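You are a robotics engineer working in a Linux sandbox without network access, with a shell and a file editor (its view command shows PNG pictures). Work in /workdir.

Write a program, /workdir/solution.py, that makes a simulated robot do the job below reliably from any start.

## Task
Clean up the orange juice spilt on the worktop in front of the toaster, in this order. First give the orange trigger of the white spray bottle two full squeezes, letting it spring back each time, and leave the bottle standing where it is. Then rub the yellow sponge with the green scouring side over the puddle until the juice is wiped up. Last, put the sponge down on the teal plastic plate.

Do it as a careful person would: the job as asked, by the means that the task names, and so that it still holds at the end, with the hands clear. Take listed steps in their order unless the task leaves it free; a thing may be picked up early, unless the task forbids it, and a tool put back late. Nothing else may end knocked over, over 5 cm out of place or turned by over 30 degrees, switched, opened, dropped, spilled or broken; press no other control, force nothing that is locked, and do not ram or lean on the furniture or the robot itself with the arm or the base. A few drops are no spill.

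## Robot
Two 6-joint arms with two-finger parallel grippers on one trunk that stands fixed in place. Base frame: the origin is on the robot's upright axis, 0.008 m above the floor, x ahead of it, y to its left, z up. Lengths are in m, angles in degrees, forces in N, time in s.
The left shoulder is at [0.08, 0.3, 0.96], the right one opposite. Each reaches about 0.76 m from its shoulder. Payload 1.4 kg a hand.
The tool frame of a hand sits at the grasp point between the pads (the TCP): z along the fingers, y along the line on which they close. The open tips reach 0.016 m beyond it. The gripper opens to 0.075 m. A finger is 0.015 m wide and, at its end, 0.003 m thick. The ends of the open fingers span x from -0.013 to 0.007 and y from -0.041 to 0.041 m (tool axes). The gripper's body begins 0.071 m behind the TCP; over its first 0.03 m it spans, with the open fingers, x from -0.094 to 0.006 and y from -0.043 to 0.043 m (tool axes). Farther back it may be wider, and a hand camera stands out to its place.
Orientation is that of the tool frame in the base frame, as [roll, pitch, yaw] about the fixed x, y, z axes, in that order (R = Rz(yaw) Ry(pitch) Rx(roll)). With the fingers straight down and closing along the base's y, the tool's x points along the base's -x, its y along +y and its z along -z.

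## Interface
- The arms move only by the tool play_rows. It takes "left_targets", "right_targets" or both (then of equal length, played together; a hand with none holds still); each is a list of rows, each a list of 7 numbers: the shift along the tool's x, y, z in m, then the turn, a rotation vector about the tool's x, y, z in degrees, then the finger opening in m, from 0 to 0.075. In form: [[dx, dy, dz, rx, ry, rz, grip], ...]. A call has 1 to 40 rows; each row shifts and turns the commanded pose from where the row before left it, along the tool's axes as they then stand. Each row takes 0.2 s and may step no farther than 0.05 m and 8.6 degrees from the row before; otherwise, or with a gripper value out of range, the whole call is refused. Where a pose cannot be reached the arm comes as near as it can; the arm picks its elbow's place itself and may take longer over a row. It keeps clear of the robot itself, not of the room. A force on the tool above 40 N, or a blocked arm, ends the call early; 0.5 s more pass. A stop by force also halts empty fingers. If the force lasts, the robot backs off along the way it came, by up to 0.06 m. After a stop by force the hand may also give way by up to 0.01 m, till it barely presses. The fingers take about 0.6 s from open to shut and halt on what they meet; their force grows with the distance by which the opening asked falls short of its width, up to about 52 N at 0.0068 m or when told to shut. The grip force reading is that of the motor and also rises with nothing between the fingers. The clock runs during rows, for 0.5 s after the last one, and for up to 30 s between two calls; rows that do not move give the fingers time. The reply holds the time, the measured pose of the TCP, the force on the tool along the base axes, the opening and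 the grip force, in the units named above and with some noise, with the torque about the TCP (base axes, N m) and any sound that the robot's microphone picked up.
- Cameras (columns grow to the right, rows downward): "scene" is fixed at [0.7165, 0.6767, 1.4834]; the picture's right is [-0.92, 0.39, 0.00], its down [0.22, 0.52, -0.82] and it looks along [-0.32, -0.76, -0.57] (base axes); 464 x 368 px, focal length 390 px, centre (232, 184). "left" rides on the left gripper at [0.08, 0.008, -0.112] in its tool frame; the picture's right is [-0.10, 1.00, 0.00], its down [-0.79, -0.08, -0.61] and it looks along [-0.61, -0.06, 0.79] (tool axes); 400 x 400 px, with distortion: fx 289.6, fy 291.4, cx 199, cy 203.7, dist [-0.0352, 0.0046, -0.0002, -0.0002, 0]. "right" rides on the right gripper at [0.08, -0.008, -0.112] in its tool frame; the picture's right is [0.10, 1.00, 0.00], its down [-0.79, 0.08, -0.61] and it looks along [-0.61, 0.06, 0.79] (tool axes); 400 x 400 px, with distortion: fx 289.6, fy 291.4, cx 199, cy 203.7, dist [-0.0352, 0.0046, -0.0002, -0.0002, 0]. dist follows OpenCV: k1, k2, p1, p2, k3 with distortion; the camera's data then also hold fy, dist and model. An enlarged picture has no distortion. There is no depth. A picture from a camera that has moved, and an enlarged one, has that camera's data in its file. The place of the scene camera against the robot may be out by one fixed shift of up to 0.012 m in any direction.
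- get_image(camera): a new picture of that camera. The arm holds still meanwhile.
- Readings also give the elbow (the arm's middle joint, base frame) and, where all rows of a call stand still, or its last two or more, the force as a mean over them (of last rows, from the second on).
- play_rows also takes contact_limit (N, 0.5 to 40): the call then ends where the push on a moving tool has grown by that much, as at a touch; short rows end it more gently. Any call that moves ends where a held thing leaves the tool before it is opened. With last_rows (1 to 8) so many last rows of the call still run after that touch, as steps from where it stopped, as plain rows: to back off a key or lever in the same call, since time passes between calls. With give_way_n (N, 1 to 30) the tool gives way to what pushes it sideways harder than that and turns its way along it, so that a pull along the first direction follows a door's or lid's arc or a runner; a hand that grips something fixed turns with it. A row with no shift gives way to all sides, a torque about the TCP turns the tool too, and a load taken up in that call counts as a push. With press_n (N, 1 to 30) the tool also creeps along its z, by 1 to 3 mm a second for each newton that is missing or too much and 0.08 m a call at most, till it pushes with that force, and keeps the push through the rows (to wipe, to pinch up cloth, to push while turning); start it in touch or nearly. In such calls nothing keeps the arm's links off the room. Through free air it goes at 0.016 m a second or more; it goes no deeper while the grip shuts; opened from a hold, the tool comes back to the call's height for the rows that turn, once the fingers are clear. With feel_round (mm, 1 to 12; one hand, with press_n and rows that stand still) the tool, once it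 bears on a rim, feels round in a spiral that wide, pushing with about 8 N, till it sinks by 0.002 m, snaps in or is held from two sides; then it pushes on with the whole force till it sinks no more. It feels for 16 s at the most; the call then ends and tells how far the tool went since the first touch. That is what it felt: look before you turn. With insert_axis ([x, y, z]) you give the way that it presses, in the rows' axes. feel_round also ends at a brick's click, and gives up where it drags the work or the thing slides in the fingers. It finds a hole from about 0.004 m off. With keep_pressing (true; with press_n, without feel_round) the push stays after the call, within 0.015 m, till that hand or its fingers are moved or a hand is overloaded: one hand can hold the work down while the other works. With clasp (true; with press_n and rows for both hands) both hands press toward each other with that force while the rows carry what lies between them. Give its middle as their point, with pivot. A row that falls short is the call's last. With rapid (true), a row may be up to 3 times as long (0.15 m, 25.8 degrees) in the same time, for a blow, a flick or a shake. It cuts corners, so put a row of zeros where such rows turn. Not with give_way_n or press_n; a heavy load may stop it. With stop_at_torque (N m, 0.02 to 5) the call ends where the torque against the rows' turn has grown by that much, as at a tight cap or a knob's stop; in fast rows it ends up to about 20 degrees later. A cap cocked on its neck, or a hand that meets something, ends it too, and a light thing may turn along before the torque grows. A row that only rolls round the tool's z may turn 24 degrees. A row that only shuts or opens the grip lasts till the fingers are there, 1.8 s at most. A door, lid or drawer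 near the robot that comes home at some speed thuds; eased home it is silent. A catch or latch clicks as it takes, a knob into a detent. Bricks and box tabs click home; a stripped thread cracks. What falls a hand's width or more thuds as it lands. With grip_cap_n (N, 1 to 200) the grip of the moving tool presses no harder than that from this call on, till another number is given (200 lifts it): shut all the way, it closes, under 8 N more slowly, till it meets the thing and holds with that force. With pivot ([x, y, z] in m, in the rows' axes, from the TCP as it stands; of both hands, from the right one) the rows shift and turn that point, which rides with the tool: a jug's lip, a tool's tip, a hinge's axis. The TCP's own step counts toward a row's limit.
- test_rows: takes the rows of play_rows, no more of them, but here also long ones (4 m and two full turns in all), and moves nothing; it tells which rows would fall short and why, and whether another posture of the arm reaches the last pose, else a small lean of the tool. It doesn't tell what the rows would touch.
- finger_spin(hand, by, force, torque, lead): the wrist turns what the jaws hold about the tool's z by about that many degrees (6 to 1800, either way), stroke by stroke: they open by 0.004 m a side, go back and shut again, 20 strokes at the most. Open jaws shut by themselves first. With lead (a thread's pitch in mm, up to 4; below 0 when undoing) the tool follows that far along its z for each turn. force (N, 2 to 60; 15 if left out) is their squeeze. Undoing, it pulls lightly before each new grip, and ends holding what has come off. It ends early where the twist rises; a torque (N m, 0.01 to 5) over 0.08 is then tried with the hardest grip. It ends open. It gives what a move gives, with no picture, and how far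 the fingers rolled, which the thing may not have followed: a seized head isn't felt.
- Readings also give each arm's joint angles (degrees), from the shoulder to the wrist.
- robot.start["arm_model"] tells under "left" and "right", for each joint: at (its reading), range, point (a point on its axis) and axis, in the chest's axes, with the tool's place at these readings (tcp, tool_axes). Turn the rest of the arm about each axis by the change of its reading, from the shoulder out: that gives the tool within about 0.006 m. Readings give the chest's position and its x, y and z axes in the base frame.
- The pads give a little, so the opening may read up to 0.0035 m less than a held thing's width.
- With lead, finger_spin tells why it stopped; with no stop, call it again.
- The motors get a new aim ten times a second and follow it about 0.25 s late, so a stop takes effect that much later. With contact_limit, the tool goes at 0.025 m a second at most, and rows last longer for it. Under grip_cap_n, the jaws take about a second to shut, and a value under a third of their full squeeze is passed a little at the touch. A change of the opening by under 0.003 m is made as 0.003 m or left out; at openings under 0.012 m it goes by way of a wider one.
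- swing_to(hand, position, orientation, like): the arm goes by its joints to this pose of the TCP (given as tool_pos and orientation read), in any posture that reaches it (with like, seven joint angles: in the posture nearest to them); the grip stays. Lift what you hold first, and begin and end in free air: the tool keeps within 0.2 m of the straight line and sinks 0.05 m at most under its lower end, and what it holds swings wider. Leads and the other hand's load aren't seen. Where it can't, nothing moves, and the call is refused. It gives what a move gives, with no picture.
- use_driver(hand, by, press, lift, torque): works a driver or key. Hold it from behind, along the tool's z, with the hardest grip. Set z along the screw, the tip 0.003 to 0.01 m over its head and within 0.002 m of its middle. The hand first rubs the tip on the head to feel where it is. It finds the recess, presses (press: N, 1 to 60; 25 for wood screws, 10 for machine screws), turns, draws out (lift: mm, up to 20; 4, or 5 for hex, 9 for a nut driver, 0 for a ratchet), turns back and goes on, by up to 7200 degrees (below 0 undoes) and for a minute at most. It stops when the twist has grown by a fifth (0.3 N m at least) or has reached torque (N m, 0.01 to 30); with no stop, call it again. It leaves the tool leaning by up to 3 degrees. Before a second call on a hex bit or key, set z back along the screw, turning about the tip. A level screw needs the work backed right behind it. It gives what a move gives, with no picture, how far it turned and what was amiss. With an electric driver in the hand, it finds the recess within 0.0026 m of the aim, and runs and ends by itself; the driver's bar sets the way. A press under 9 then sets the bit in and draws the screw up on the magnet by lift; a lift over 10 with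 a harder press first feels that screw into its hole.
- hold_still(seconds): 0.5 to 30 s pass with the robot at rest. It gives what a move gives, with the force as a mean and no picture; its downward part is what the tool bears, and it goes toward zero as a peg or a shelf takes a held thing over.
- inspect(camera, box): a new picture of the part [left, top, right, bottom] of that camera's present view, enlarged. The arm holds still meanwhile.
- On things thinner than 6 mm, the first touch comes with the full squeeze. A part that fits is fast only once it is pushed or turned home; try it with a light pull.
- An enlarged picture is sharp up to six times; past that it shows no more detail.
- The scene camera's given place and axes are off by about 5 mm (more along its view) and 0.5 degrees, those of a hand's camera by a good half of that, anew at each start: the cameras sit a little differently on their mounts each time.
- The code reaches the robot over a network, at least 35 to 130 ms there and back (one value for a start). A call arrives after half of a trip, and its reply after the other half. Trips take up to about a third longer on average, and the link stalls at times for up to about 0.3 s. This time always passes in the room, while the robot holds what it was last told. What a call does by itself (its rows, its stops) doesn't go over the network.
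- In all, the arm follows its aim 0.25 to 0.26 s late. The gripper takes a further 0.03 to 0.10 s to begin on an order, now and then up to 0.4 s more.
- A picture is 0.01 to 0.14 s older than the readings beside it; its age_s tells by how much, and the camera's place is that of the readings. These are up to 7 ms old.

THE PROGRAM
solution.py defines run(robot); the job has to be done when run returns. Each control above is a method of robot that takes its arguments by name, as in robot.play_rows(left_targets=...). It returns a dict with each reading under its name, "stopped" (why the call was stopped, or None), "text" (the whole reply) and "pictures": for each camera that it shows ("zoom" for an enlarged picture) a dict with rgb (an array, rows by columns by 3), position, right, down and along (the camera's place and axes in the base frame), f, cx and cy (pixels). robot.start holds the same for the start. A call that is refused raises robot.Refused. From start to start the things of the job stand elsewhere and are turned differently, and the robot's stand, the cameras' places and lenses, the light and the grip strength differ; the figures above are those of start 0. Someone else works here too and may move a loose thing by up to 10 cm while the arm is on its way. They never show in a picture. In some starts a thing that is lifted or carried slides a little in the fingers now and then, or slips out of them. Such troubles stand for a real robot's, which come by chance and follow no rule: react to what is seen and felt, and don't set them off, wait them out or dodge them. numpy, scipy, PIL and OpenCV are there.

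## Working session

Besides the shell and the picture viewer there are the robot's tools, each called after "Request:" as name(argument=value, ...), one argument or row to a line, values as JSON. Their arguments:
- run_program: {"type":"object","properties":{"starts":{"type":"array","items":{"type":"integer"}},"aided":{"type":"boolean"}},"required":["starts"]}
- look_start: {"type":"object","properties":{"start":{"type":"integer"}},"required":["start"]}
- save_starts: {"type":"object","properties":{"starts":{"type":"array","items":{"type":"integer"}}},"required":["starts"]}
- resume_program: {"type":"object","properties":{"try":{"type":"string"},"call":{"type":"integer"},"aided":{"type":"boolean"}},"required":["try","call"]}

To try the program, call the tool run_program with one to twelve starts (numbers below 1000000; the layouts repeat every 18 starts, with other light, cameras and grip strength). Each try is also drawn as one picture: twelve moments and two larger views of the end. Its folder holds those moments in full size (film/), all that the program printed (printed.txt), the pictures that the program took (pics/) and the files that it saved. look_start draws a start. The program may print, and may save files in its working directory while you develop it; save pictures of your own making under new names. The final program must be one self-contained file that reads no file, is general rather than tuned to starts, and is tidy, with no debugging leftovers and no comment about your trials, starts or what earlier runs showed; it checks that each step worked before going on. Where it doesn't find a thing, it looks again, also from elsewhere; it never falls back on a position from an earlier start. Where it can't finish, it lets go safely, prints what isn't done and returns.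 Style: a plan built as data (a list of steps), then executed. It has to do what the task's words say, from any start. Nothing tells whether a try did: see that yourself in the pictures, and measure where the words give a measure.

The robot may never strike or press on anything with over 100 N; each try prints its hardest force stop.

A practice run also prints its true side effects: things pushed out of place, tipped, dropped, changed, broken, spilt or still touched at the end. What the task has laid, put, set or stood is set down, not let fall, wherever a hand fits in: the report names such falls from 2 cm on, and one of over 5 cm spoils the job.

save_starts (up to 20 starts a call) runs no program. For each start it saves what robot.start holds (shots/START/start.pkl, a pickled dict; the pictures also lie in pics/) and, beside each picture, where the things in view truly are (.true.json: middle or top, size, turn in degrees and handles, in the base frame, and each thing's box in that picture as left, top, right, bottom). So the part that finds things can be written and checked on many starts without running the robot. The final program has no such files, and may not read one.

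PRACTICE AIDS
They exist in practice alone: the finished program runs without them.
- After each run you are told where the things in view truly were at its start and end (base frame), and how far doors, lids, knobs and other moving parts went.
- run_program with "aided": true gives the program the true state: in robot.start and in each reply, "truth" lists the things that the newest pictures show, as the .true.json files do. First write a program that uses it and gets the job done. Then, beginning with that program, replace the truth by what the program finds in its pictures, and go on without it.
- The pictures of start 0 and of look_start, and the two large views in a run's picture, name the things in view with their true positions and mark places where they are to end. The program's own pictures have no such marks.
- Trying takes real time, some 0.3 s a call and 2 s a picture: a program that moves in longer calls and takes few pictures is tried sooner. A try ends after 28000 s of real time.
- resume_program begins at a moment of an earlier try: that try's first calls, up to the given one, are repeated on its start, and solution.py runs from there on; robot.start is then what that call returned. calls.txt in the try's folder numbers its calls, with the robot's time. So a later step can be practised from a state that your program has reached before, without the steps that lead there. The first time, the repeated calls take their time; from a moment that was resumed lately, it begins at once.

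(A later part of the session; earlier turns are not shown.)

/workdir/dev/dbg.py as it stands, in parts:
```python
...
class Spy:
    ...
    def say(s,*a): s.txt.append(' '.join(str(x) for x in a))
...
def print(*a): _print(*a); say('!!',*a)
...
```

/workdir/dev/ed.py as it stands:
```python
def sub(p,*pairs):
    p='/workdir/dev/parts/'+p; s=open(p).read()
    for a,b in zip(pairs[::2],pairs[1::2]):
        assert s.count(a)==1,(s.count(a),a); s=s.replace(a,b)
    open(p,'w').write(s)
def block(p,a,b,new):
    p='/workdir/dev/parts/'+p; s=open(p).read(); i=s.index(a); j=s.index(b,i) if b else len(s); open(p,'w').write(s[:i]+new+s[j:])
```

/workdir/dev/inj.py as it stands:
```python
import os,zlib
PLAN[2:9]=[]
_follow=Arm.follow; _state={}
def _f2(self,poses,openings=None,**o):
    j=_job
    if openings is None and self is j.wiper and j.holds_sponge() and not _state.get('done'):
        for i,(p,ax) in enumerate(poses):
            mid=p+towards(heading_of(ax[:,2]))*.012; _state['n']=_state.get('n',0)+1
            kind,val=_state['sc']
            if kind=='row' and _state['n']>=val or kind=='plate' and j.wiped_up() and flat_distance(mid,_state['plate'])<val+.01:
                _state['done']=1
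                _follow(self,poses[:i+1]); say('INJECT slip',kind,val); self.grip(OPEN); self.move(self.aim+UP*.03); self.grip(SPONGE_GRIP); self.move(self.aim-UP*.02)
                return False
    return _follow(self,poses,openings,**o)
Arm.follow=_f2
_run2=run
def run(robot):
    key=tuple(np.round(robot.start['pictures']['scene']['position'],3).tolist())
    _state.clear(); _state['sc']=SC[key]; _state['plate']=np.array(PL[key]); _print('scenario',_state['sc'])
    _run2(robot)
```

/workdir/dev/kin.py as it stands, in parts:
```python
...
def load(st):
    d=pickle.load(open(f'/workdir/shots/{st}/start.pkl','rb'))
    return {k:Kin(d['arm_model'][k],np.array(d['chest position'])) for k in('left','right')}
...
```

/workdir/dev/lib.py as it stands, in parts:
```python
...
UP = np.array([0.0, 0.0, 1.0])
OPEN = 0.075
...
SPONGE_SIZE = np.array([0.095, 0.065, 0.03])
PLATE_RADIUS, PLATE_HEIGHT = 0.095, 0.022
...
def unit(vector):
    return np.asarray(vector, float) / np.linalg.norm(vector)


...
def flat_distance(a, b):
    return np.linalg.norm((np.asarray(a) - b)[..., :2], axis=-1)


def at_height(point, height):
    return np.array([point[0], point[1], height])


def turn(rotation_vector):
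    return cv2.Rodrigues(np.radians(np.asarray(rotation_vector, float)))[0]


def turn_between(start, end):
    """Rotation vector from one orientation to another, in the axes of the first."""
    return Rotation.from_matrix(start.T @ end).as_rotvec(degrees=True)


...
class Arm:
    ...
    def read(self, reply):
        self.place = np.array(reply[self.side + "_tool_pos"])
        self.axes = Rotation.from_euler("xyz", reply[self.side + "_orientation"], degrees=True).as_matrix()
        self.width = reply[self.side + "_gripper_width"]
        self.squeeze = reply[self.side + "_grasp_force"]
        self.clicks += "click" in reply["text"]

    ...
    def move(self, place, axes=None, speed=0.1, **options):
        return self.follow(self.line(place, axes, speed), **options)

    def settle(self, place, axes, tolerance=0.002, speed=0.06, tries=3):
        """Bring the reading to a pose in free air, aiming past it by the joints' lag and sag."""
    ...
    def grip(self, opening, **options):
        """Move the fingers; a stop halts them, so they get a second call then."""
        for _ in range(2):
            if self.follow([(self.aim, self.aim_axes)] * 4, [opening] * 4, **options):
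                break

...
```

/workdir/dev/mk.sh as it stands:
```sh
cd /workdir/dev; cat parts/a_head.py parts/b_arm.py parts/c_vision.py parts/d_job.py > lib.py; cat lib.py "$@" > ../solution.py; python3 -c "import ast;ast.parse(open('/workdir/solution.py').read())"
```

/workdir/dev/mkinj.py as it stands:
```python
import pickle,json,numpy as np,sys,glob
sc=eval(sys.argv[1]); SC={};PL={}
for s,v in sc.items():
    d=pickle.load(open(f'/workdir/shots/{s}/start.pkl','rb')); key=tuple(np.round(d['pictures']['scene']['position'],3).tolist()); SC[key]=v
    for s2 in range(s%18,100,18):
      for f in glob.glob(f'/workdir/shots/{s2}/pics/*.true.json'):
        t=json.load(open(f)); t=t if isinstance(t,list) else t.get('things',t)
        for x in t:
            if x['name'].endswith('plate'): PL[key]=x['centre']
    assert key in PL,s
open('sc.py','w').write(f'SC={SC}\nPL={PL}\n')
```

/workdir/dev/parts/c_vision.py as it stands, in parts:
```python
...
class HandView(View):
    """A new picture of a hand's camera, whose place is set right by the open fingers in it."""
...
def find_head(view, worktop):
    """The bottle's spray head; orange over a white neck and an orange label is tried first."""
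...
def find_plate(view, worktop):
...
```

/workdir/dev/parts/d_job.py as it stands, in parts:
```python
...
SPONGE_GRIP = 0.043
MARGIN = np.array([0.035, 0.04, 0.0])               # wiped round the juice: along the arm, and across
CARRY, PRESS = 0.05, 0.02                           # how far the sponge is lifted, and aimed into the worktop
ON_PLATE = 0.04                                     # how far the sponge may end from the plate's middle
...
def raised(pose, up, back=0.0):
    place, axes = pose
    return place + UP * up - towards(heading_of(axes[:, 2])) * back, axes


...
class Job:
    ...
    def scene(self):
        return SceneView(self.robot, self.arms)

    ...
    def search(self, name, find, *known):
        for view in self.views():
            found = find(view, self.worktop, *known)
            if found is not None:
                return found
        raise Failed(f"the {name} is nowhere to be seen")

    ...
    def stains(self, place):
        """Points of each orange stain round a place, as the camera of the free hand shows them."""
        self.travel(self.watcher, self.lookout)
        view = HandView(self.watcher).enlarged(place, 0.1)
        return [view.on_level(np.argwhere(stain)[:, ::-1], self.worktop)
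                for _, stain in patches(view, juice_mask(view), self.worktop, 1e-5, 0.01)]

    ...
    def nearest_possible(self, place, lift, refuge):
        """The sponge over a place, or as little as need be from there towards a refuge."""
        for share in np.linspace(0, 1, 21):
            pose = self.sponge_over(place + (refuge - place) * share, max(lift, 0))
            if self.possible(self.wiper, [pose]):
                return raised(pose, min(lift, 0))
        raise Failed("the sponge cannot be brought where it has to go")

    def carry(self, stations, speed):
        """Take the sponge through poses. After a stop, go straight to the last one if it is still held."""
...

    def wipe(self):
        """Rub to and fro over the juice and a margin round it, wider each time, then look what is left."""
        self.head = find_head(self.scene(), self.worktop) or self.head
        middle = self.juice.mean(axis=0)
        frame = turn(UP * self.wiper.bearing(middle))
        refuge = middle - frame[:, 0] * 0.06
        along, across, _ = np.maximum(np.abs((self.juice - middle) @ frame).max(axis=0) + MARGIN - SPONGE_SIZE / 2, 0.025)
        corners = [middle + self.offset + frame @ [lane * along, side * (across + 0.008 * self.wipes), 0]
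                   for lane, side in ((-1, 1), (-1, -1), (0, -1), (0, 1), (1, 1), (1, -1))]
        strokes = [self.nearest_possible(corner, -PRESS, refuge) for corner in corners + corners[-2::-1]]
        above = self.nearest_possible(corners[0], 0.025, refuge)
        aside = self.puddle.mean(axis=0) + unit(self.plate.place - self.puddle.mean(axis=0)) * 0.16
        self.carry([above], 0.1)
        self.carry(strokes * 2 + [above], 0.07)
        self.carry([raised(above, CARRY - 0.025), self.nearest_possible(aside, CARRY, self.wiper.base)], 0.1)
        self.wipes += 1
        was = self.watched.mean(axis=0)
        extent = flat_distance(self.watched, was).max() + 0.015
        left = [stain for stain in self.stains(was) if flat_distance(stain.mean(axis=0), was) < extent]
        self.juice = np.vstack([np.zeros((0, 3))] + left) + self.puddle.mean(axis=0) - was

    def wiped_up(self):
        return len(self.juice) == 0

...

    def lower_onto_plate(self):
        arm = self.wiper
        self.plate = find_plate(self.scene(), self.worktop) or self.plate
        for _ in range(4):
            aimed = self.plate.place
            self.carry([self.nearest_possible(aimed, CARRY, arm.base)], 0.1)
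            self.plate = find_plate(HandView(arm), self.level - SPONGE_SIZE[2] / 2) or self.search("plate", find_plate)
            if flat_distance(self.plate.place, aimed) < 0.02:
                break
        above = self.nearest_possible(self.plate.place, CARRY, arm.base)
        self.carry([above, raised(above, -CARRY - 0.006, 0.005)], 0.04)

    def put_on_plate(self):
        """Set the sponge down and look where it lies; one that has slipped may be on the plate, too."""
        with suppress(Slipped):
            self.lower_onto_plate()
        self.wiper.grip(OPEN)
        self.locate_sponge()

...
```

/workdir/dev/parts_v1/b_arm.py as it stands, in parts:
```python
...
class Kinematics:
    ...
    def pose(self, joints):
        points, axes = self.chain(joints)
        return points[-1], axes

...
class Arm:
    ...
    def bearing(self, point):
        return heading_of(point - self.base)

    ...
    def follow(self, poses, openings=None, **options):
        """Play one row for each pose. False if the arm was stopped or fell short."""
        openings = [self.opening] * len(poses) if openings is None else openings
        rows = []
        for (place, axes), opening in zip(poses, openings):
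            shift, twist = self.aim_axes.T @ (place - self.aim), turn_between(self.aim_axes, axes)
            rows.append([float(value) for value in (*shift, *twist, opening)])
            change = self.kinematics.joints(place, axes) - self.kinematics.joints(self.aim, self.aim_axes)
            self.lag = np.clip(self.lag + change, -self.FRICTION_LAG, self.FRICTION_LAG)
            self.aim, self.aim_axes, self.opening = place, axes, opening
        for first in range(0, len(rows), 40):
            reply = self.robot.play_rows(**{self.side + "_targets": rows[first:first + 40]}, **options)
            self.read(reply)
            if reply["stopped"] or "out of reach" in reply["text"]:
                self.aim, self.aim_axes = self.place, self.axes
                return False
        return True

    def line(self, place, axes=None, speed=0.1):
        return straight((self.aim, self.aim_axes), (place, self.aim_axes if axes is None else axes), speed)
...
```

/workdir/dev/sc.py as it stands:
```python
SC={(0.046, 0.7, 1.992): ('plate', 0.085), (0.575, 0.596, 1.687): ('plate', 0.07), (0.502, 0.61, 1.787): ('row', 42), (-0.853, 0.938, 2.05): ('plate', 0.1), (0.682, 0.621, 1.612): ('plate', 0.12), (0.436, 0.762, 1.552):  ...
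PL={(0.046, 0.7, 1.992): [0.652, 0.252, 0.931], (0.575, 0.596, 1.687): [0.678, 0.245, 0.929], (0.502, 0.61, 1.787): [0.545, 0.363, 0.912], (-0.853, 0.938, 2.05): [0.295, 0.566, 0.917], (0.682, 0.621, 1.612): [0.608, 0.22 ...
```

```bash
cd /workdir/dev && cat > q12.py <<'EOF'
from rp import *
import os
for run in sys.argv[1:]:
    L=pickle.load(open(f'/workdir/runs/{run}/log.pkl','rb')); print(run)
    P={};A={};W={}
    rd=lambda r,s:(np.array(r[s+'_tool_pos']),Rotation.from_euler('xyz',r[s+'_orientation'],degrees=True).as_matrix())
    for s in('left','right'): P[s],A[s]=rd(L[0][2],s); W[s]=.075
    for i,(n,k,r) in enumerate(L):
        if n!='play_rows': continue
        s='left' if 'left_targets' in k else 'right'
        for row in k[s+'_targets']: P[s]=P[s]+A[s]@row[:3]; A[s]=A[s]@turn(row[3:6])
        p,a=rd(r,s)
        note=('OPEN' if row[6]>W[s] else 'CLOSE' if row[6]<W[s] else '')+(' STOP' if r['stopped'] else '')+(' OOR' if 'out of reach' in r['text'] else ''); W[s]=row[6]
        print('  ',i,s[0],p,((p-P[s])*1e3).round(1),turn_between(A[s],a).round(1),note)
        if 'now the measured' in r['text']: P[s],A[s]=p,a
EOF
python3 q12.py 015_start17 018_start100; grep -ho "stopped in row [0-9]* ([a-z]* hand): [^']*'" ../runs/*/trace.txt | sed 's/[0-9.]\+/N/g' | sort | uniq -c | sort -rn | head
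```

```text
015_start17
   1 l [0.286  0.3006 0.9574] [-0.2  0.2 -2.6] [-0.   0.7  0. ] 
   2 l [0.1856 0.5164 1.0965] [ 0.6  0.1 -3.5] [-0.1  0.9 -0.1] 
   3 r [ 0.2795 -0.2499  0.9568] [-1.5 -0.1 -3.2] [ 0.2  0.7 -0. ] 
   4 r [ 0.3079 -0.2951  1.0973] [-2.1  5.1 -2.7] [-0.1  1.2  0.1] 
   7 l [0.1265 0.5398 1.0985] [ 1.8 -1.5 -1.5] [ 0.2  0.3 -0. ] 
   15 l [ 0.4535 -0.1183  1.1146] [-2.2  3.4  3.7] [-0.1  0.  -0.2] 
   17 l [ 0.4957 -0.1603  1.1069] [-3.5  2.1  3.7] [-0.1 -0.2 -0.4] 
   19 l [ 0.5207 -0.1841  1.1091] [-2.9  1.3  5.1] [-0.2 -0.8 -0.1] 
   21 l [ 0.5157 -0.1897  1.1067] [-7.9 -4.3  2.7] [ 1.1 -0.1 -2.4] CLOSE
   22 l [ 0.5212 -0.1844  1.1069] [-2.4  1.   2.9] [ 0.1 -0.1 -0.7] OPEN
   23 l [ 0.5203 -0.1831  1.1061] [-0.6 -1.8 -6.9] [0.6 0.6 0.2] 
   24 l [ 0.5206 -0.1842  1.1075] [ -0.3  -2.3 -13.9] [0.4 1.  0.3] 
   25 l [ 0.5206 -0.1839  1.1076] [ 1.9 -2.7 -9.8] [-0.   0.6  0.2] 
   26 l [ 0.5199 -0.1834  1.1124] [  2.   -3.  -10.6] [-0.   1.   0.1] 
   28 l [ 0.5167 -0.1856  1.1128] [ -1.2  -5.2 -10.2] [ 0.4  1.1 -1.6] CLOSE
   29 l [ 0.516  -0.1865  1.1113] [ -1.9  -6.1 -11.7] [ 0.1  1.3 -3.5] OPEN OOR
   30 l [ 0.516  -0.1865  1.1113] [ -1.9  -6.1 -11.7] [ 0.1  1.3 -3.5] 
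   31 l [ 0.5214 -0.1809  1.1134] [-3.  -2.3 -0.4] [ 0.7  1.5 -3.6] 
   32 l [ 0.52   -0.1815  1.1177] [-1.   1.8  6.4] [ 0.4  0.8 -3. ] 
   33 l [ 0.5191 -0.1833  1.1143] [-1.8  3.6  5.6] [ 0.2  0.7 -2.8] 
   34 l [ 0.52   -0.1839  1.1101] [-3.1  2.4  4.4] [ 0.8  0.9 -2.9] 
   36 l [ 0.4548 -0.1095  1.1129] [ 2.4 -1.2 -1.8] [ 0.4  2.  -3.6] 
   37 l [0.1294 0.5514 1.1188] [13.   9.7  5.3] [-0.9  2.2  2.6] 
   40 r [ 0.2737 -0.1692  1.1071] [ 0.3  0.8 -1. ] [ 0.1 -0.1  0.5] 
   47 l [0.4985 0.1463 1.0504] [-3.4 -1.6 -6.3] [ 2.5  3.  -0.5] 
   49 l [0.5356 0.1537 0.9793] [-3.3 -3.8 -6.4] [ 2.6  0.8 -0.5] 
   51 l [0.5404 0.1378 0.9677] [-3.  -3.7 -0.6] [ 2.9  0.2 -0.5] 
   53 l [0.5402 0.1364 0.9399] [-3.2 -5.3  0.8] [ 3.1  0.2 -0.5] 
   54 l [0.5415 0.1363 0.9402] [-1.9 -5.4  1.1] [ 2.7  0.1 -0.3] CLOSE STOP
   55 l [0.5416 0.1363 0.9402] [0.1 0.  0. ] [0. 0. 0.] 
   56 l [0.5407 0.1359 0.9649] [-1.2 -0.3 -4. ] [ 0.2  0.4 -0.1] 
   57 l [0.524  0.0533 0.9687] [-4.7 -0.4  3.5] [ 0.4 -0.3  0.2] 
   58 l [0.5732 0.0154 0.9376] [ 10.7 -16.8  17.4] [ 1.5 -4.8  0.2] 
   59 l [0.5753 0.0094 0.9358] [ 3.1 -0.9 15.6] [ 0.2 -2.  -0.5] 
   60 l [ 0.5635 -0.0211  0.94  ] [ 34.8 -74.8 -25.2] [ 1.  -4.   4.4]  STOP
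   61 l [0.5291 0.0491 0.9588] [ 0.4 -4.6 -6.4] [0.4 1.  0.4] 
   62 l [0.5711 0.0113 0.9372] [  8.6 -20.9  17. ] [ 2.6 -4.6  0.3] 
   63 l [0.5733 0.0095 0.9379] [ 1.1 -0.8 17.7] [ 0.6 -1.4 -0.3] 
   64 l [0.5216 0.0494 0.9607] [-7.1 -4.3 -4.5] [1.3 0.9 0.1] 
   65 l [0.5242 0.1498 0.9688] [-2.2 -5.9 -9.4] [0.9 1.7 0.5] 
   66 r [ 0.2739 -0.1698  1.1071] [ 0.5  0.2 -1. ] [ 0.2 -0.1  0.6] 
   71 l [0.5247 0.3468 0.9733] [-0.1 -2.1 -4.9] [0.3 1.2 0.7] 
   73 l [0.528  0.3527 0.9446] [ 5.5 -1.5 10.4] [ 0.4 -0.7  0.5] 
   74 l [0.5285 0.3524 0.9469] [ 6.  -1.8 12.7] [ 0.4 -1.1  0.5] OPEN
   75 l [0.4842 0.3478 1.014 ] [ 1.5 -1.7 -8.2] [0.3 1.5 0.5] 
   76 l [0.1321 0.5454 1.1145] [7.4 4.1 6.4] [-0.1 -0.3  1.1] 
   81 r [ 0.3085 -0.2994  1.1061] [-1.5  0.8 -2. ] [0.1 0.2 0.1] 
018_start100
   1 l [0.2855 0.3009 0.9563] [-0.9  0.3 -3.7] [ 0.   0.7 -0.1] 
   2 l [0.276  0.4229 1.0953] [-0.5 -2.2 -4.7] [0.2 0.8 0.3] 
   3 r [ 0.2858 -0.301   0.9562] [-0.9  0.1 -3.8] [-0.   0.7  0.1] 
   4 r [ 0.3081 -0.3006  1.0965] [-1.9 -0.7 -3.5] [ 0.   1.2 -0.1] 
   7 l [0.1842 0.5157 1.0969] [-0.8 -0.9 -3.1] [0.  0.5 0.1] 
   15 r [ 0.4875 -0.2409  1.0978] [-0.3 -0.7  3.9] [-0.1 -0.1  0.6] 
   16 r [ 0.4843 -0.244   1.0933] [-0.2  0.5  4.3] [-0.3 -0.2  0.7] 
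   18 r [ 0.5332 -0.2864  1.0988] [-3.7 -0.2  0. ] [ 0.4  0.1 -0.1] 
   20 r [ 0.5595 -0.309   1.1041] [-3.4 -0.7  2.5] [ 0.4 -0.   0.1] 
   22 r [ 0.5582 -0.3125  1.103 ] [-4.7 -4.2  1.4] [ 0.9  0.2 -1.8] CLOSE
   23 r [ 0.5598 -0.3103  1.1033] [-3.1 -2.   1.7] [ 0.5  0.1 -0.7] OPEN
   24 r [ 0.5599 -0.3066  1.1034] [-1.4 -2.8  1.2] [-0.3  0.2 -0.4] 
   26 r [ 0.5606 -0.3017  1.1003] [-1.9 -1.4 -0.8] [-0.1  0.3  0. ] 
   28 r [ 0.5575 -0.3063  1.0992] [-5.  -6.  -1.9] [ 1.1  0.6 -2.4] CLOSE
   29 r [ 0.5597 -0.3032  1.0999] [-2.8 -2.9 -1.2] [ 0.6  0.4 -0.7] OPEN
   30 r [ 0.562  -0.3012  1.1003] [ 0.9  1.8 -3. ] [ 0.2 -0.1 -0.3] 
   31 r [ 0.5609 -0.3031  1.1018] [ 0.8  2.2 -8.1] [-0.6  0.2 -0.9] 
   33 r [ 0.4862 -0.242   1.095 ] [ 2.   0.7 -2.4] [-0.1  0.2 -0.4] 
   34 r [ 0.3068 -0.2665  1.0902] [-1.1  1.  -2.1] [-0.   0.3 -0.3] 
   35 r [ 0.3088 -0.2997  1.0904] [-1.2  0.2 -1.9] [-0.1  0.2  0. ] 
   38 r [ 0.2945 -0.2149  1.0916] [-0.4 -0.7 -0.7] [ 0.1 -0.   0.5] 
   45 l [0.523  0.0587 1.0221] [-3.6  2.8 -0.2] [ 0.1  0.3 -0.3] 
   47 l [0.5623 0.049  0.9681] [-4.6  0.6  2.9] [-0.   0.1 -0.2] 
   49 l [0.5749 0.0406 0.9558] [-3.3  4.9  1.2] [-0.1  0.3  0.1] 
   50 l [0.5764 0.0367 0.9585] [1.  3.4 3.1] [-0.4 -0.2  0.2] 
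   52 l [0.5727 0.0361 0.951 ] [ 0.7  2.2 -8.2] [ 0.5  1.  -0.3] 
   53 l [0.5721 0.0359 0.958 ] [-0.3  1.9 -8.4] [ 0.2  0.9 -0.6] 
   55 l [0.5749 0.0365 0.9412] [ 0.6  0.5 10. ] [-0.6 -0.9  0.3] 
   56 l [0.5706 0.0373 0.9249] [0.6 1.2 5.3] [-0.4 -0.5  0.3] 
   57 l [0.5739 0.0346 0.9288] [ -3.8   3.2 -12.1] [ 0.5  1.5 -0.8] 
   58 l [0.5757 0.0334 0.9316] [-2.   2.  -9.3] [ 0.2  0.8 -0.6] CLOSE STOP
   59 l [0.5757 0.0337 0.9312] [ 0.   0.3 -0.4] [ 0.1  0.  -0.1] 
   60 l [0.5726 0.0354 0.9452] [-1.   1.1 -9.7] [ 0.2  0.9 -0.3] 
   61 l [ 0.5512 -0.045   0.959 ] [-0.4  1.   2.8] [ 0.1 -0.2  0.3] 
   62 l [ 0.5843 -0.0996  0.9297] [  0.3 -19.1  18.5] [ 2.2 -3.7  0.5] 
   63 l [ 0.5796 -0.0825  0.9302] [ -0.9 -12.1  19. ] [ 1.5 -2.9  0.3] 
   64 l [ 0.5478 -0.0478  0.9404] [-3.8 -1.8 -4.6] [ 0.6  0.6 -0.2] 
   65 l [ 0.5484 -0.0476  0.9514] [-3.2 -1.6 -4.8] [ 0.5  0.6 -0.2] 
   66 l [0.5448 0.0448 0.9613] [-1.4 -1.3 -7.9] [0.2 1.4 0.1] 
   67 r [ 0.2945 -0.2148  1.0916] [-0.4 -0.6 -0.7] [-0.  -0.   0.4] 
   72 l [0.5487 0.2864 0.9639] [ 0.4 -1.  -5.3] [0.  1.1 0.2] 
   74 l [0.5582 0.2849 0.9383] [ 4.5 -0.7 13.1] [-0.  -1.4  0.1] 
   75 l [0.5555 0.2857 0.9345] [1.8 0.1 9.3] [-0.  -1.   0.1] OPEN
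   76 l [0.5131 0.2856 1.0056] [-0.6 -1.1 -7.6] [-0.   0.9  0.1] 
   77 l [0.1884 0.5186 1.0951] [3.4 2.  2.8] [ 0.3 -0.8  0.6] 
   82 r [ 0.3087 -0.2995  1.0906] [-1.3  0.4 -1.7] [-0.1  0.2 -0.1] 
     45 stopped in row N (left hand): the held thing left the tool; the commanded pose is now the measured one'
     45 stopped in row N (left hand): the held thing left the tool; the commanded pose is now the measured one ['
      3 stopped in row N (right hand): the held thing left the tool; the commanded pose is now the measured one'
      3 stopped in row N (right hand): the held thing left the tool; the commanded pose is now the measured one ['
```

```bash
cd /workdir/dev && cat ed.py && python3 - <<'EOF'
from ed import *
sub('b_arm.py','''            if reply["stopped"] or "out of reach" in reply["text"]:
                self.aim, self.aim_axes = self.place, self.axes
                return False
''','''            if reply["stopped"] or "out of reach" in reply["text"]:
                self.aim_axes = self.axes
                if reply["stopped"] or np.any(np.array(rows)[:, :3]):
                    self.aim = self.place
                return False
''','''        """Play one row for each pose. False if the arm was stopped or fell short."""
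''','''        """Play one row for each pose. False if the arm was stopped or fell short.

        The robot then aims at where the hand has got to; rows that stand still only fall short in turn.
        """
''')
sub('d_job.py','CARRY, PRESS = 0.05, 0.02                           #','CARRY, PRESS = 0.055, 0.02                          #')
block('d_job.py','    def wipe(self):','    def wiped_up(self):','''    def ferry(self, place, lift=CARRY):
        """Lift the sponge where it is, then take it over a place."""
        self.carry([self.nearest_possible(spot, lift, self.wiper.base) for spot in (self.wiper.aim, place)], 0.1)

    def wipe(self):
        """Rub to and fro over the juice and a margin round it, wider each time, then look what is left."""
        self.head = find_head(self.scene(), self.worktop) or self.head
        middle = self.juice.mean(axis=0)
        frame = turn(UP * self.wiper.bearing(middle))
        refuge = middle - frame[:, 0] * 0.06
        along, across, _ = np.maximum(np.abs((self.juice - middle) @ frame).max(axis=0) + MARGIN - SPONGE_SIZE / 2, 0.025)
        corners = [middle + self.offset + frame @ [lane * along, side * (across + 0.008 * self.wipes), 0]
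                   for lane, side in ((-1, 1), (-1, -1), (0, -1), (0, 1), (1, 1), (1, -1))]
        strokes = [self.nearest_possible(corner, -PRESS, refuge) for corner in corners + corners[-2::-1]]
        self.ferry(corners[0])
        self.carry(strokes * 2, 0.07)
        self.level = max(self.level, self.wiper.place[2])       # the sponge may have slid down in the fingers
        self.wipes += 1
        self.look_for_juice()

    def look_for_juice(self):
        """Take the sponge aside, and see with the free hand what is left of the puddle."""
        middle, was = self.puddle.mean(axis=0), self.watched.mean(axis=0)
        self.ferry(middle + unit(self.plate.place - middle) * 0.16)
        extent = flat_distance(self.watched, was).max() + 0.015
        left = [stain for stain in self.stains(was) if flat_distance(stain.mean(axis=0), was) < extent]
        self.juice = np.vstack([np.zeros((0, 3))] + left) + middle - was

''')
block('d_job.py','    def lower_onto_plate(self):','    def put_on_plate(self):','''    def cross_rim(self):
        """Take the sponge over the plate's rim, higher if the plate has moved; gives the lift that it took."""
        self.plate = find_plate(self.scene(), self.worktop) or self.plate
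        for lift in CARRY + np.array([0, 0.02, 0.035]):
            was = self.plate.place
            self.ferry(was + unit(at_height(self.wiper.aim - was, 0)) * PLATE_RADIUS, lift)
            self.plate = find_plate(self.scene(), self.worktop) or self.plate
            if flat_distance(self.plate.place, was) < 0.012:
                break
        return lift

    def lower_onto_plate(self):
        arm, lift = self.wiper, self.cross_rim()
        for _ in range(3):
            aimed = self.plate.place
            self.ferry(aimed, lift)
            self.plate = find_plate(HandView(arm), self.level - SPONGE_SIZE[2] / 2) or self.search("plate", find_plate)
            if flat_distance(self.plate.place, aimed) < 0.03:
                break
            lift = self.cross_rim()
        above = self.nearest_possible(self.plate.place, CARRY, arm.base)
        self.carry([above, raised(above, -CARRY - 0.006, 0.005)], 0.04)

''')
EOF
sed -n '/def carry/,/def put_on_plate/p' parts/d_job.py
```

```text
def sub(p,*pairs):
    p='/workdir/dev/parts/'+p; s=open(p).read()
    for a,b in zip(pairs[::2],pairs[1::2]):
        assert s.count(a)==1,(s.count(a),a); s=s.replace(a,b)
    open(p,'w').write(s)
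def block(p,a,b,new):
    p='/workdir/dev/parts/'+p; s=open(p).read(); i=s.index(a); j=s.index(b,i) if b else len(s); open(p,'w').write(s[:i]+new+s[j:])
    def carry(self, stations, speed):
        """Take the sponge through poses. After a stop, go straight to the last one if it is still held."""
        arm = self.wiper
        for way in (stations, stations[-1:], stations[-1:]):
            arrived = arm.follow(through([(arm.aim, arm.aim_axes), *way], speed))
            arm.way_out = raised((at_height(arm.aim, self.level), arm.aim_axes), 0.09, 0.04)
            if not self.holds_sponge():
                raise Slipped("the sponge slipped out of the fingers")
            if arrived or arm.is_at(stations[-1], 0.012):
                return
        raise Failed("the arm was held up with the sponge")

    def ferry(self, place, lift=CARRY):
        """Lift the sponge where it is, then take it over a place."""
        self.carry([self.nearest_possible(spot, lift, self.wiper.base) for spot in (self.wiper.aim, place)], 0.1)

    def wipe(self):
        """Rub to and fro over the juice and a margin round it, wider each time, then look what is left."""
        self.head = find_head(self.scene(), self.worktop) or self.head
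        middle = self.juice.mean(axis=0)
        frame = turn(UP * self.wiper.bearing(middle))
        refuge = middle - frame[:, 0] * 0.06
        along, across, _ = np.maximum(np.abs((self.juice - middle) @ frame).max(axis=0) + MARGIN - SPONGE_SIZE / 2, 0.025)
        corners = [middle + self.offset + frame @ [lane * along, side * (across + 0.008 * self.wipes), 0]
                   for lane, side in ((-1, 1), (-1, -1), (0, -1), (0, 1), (1, 1), (1, -1))]
        strokes = [self.nearest_possible(corner, -PRESS, refuge) for corner in corners + corners[-2::-1]]
        self.ferry(corners[0])
        self.carry(strokes * 2, 0.07)
        self.level = max(self.level, self.wiper.place[2])       # the sponge may have slid down in the fingers
        self.wipes += 1
        self.look_for_juice()

    def look_for_juice(self):
        """Take the sponge aside, and see with the free hand what is left of the puddle."""
        middle, was = self.puddle.mean(axis=0), self.watched.mean(axis=0)
        self.ferry(middle + unit(self.plate.place - middle) * 0.16)
        extent = flat_distance(self.watched, was).max() + 0.015
        left = [stain for stain in self.stains(was) if flat_distance(stain.mean(axis=0), was) < extent]
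        self.juice = np.vstack([np.zeros((0, 3))] + left) + middle - was

    def wiped_up(self):
        return len(self.juice) == 0

    # ------------------------------------------------------------ putting the sponge away

    def cross_rim(self):
        """Take the sponge over the plate's rim, higher if the plate has moved; gives the lift that it took."""
        self.plate = find_plate(self.scene(), self.worktop) or self.plate
        for lift in CARRY + np.array([0, 0.02, 0.035]):
            was = self.plate.place
            self.ferry(was + unit(at_height(self.wiper.aim - was, 0)) * PLATE_RADIUS, lift)
            self.plate = find_plate(self.scene(), self.worktop) or self.plate
            if flat_distance(self.plate.place, was) < 0.012:
                break
        return lift

    def lower_onto_plate(self):
        arm, lift = self.wiper, self.cross_rim()
        for _ in range(3):
            aimed = self.plate.place
            self.ferry(aimed, lift)
            self.plate = find_plate(HandView(arm), self.level - SPONGE_SIZE[2] / 2) or self.search("plate", find_plate)
            if flat_distance(self.plate.place, aimed) < 0.03:
                break
            lift = self.cross_rim()
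        above = self.nearest_possible(self.plate.place, CARRY, arm.base)
        self.carry([above, raised(above, -CARRY - 0.006, 0.005)], 0.04)

    def put_on_plate(self):
```

```bash
cd /workdir/dev && python3 - <<'EOF'
from ed import *
sub('d_job.py','''        self.carry([self.nearest_possible(spot, lift, self.wiper.base) for spot in (self.wiper.aim, place)], 0.1)
''','''        for spot in (self.wiper.aim, place):
            self.carry([self.nearest_possible(spot, lift, self.wiper.base)], 0.1)
''','''aimed) < 0.03:
                break
            lift = self.cross_rim()
''','''aimed) < 0.02:
                break
''')
s=open('inj.py').read()
s=s.replace('''            if kind=='row' and''','''            if kind in('sag','tilt') and j.wiped_up():
                _state['done']=1; a0,x0=self.aim,self.aim_axes; say('INJECT',kind,val)
                back=at_height(j.puddle.mean(0),a0[2]); p1,x1=j.nearest_possible(back,CARRY,self.base); self.move(p1,x1)
                self.settle(at_height(p1,j.level+.002),x1,tries=1); self.grip(OPEN)
                if kind=='sag': self.settle(self.place+UP*val,x1)
                else: self.settle(self.place+UP*.003,x1@turn([0,val,0]))
                self.grip(SPONGE_GRIP); self.move(self.aim+UP*.03); self.move(p1,x1); self.move(p1,x1); self.move(a0,x0)
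                return _follow(self,poses,openings,**o)
            if kind=='row' and''')
open('inj.py','w').write(s)
EOF
python3 mkinj.py "{39:('row',42),44:('plate',.1),37:('sag',.014),38:('sag',.018),40:('tilt',-20),41:('tilt',20),42:('sag',.016),43:('tilt',-25),45:('none',0),46:('none',0),47:('none',0),48:('none',0)}" && sh mk.sh dbg.py sc.py inj.py
```

```text
(no output)
```

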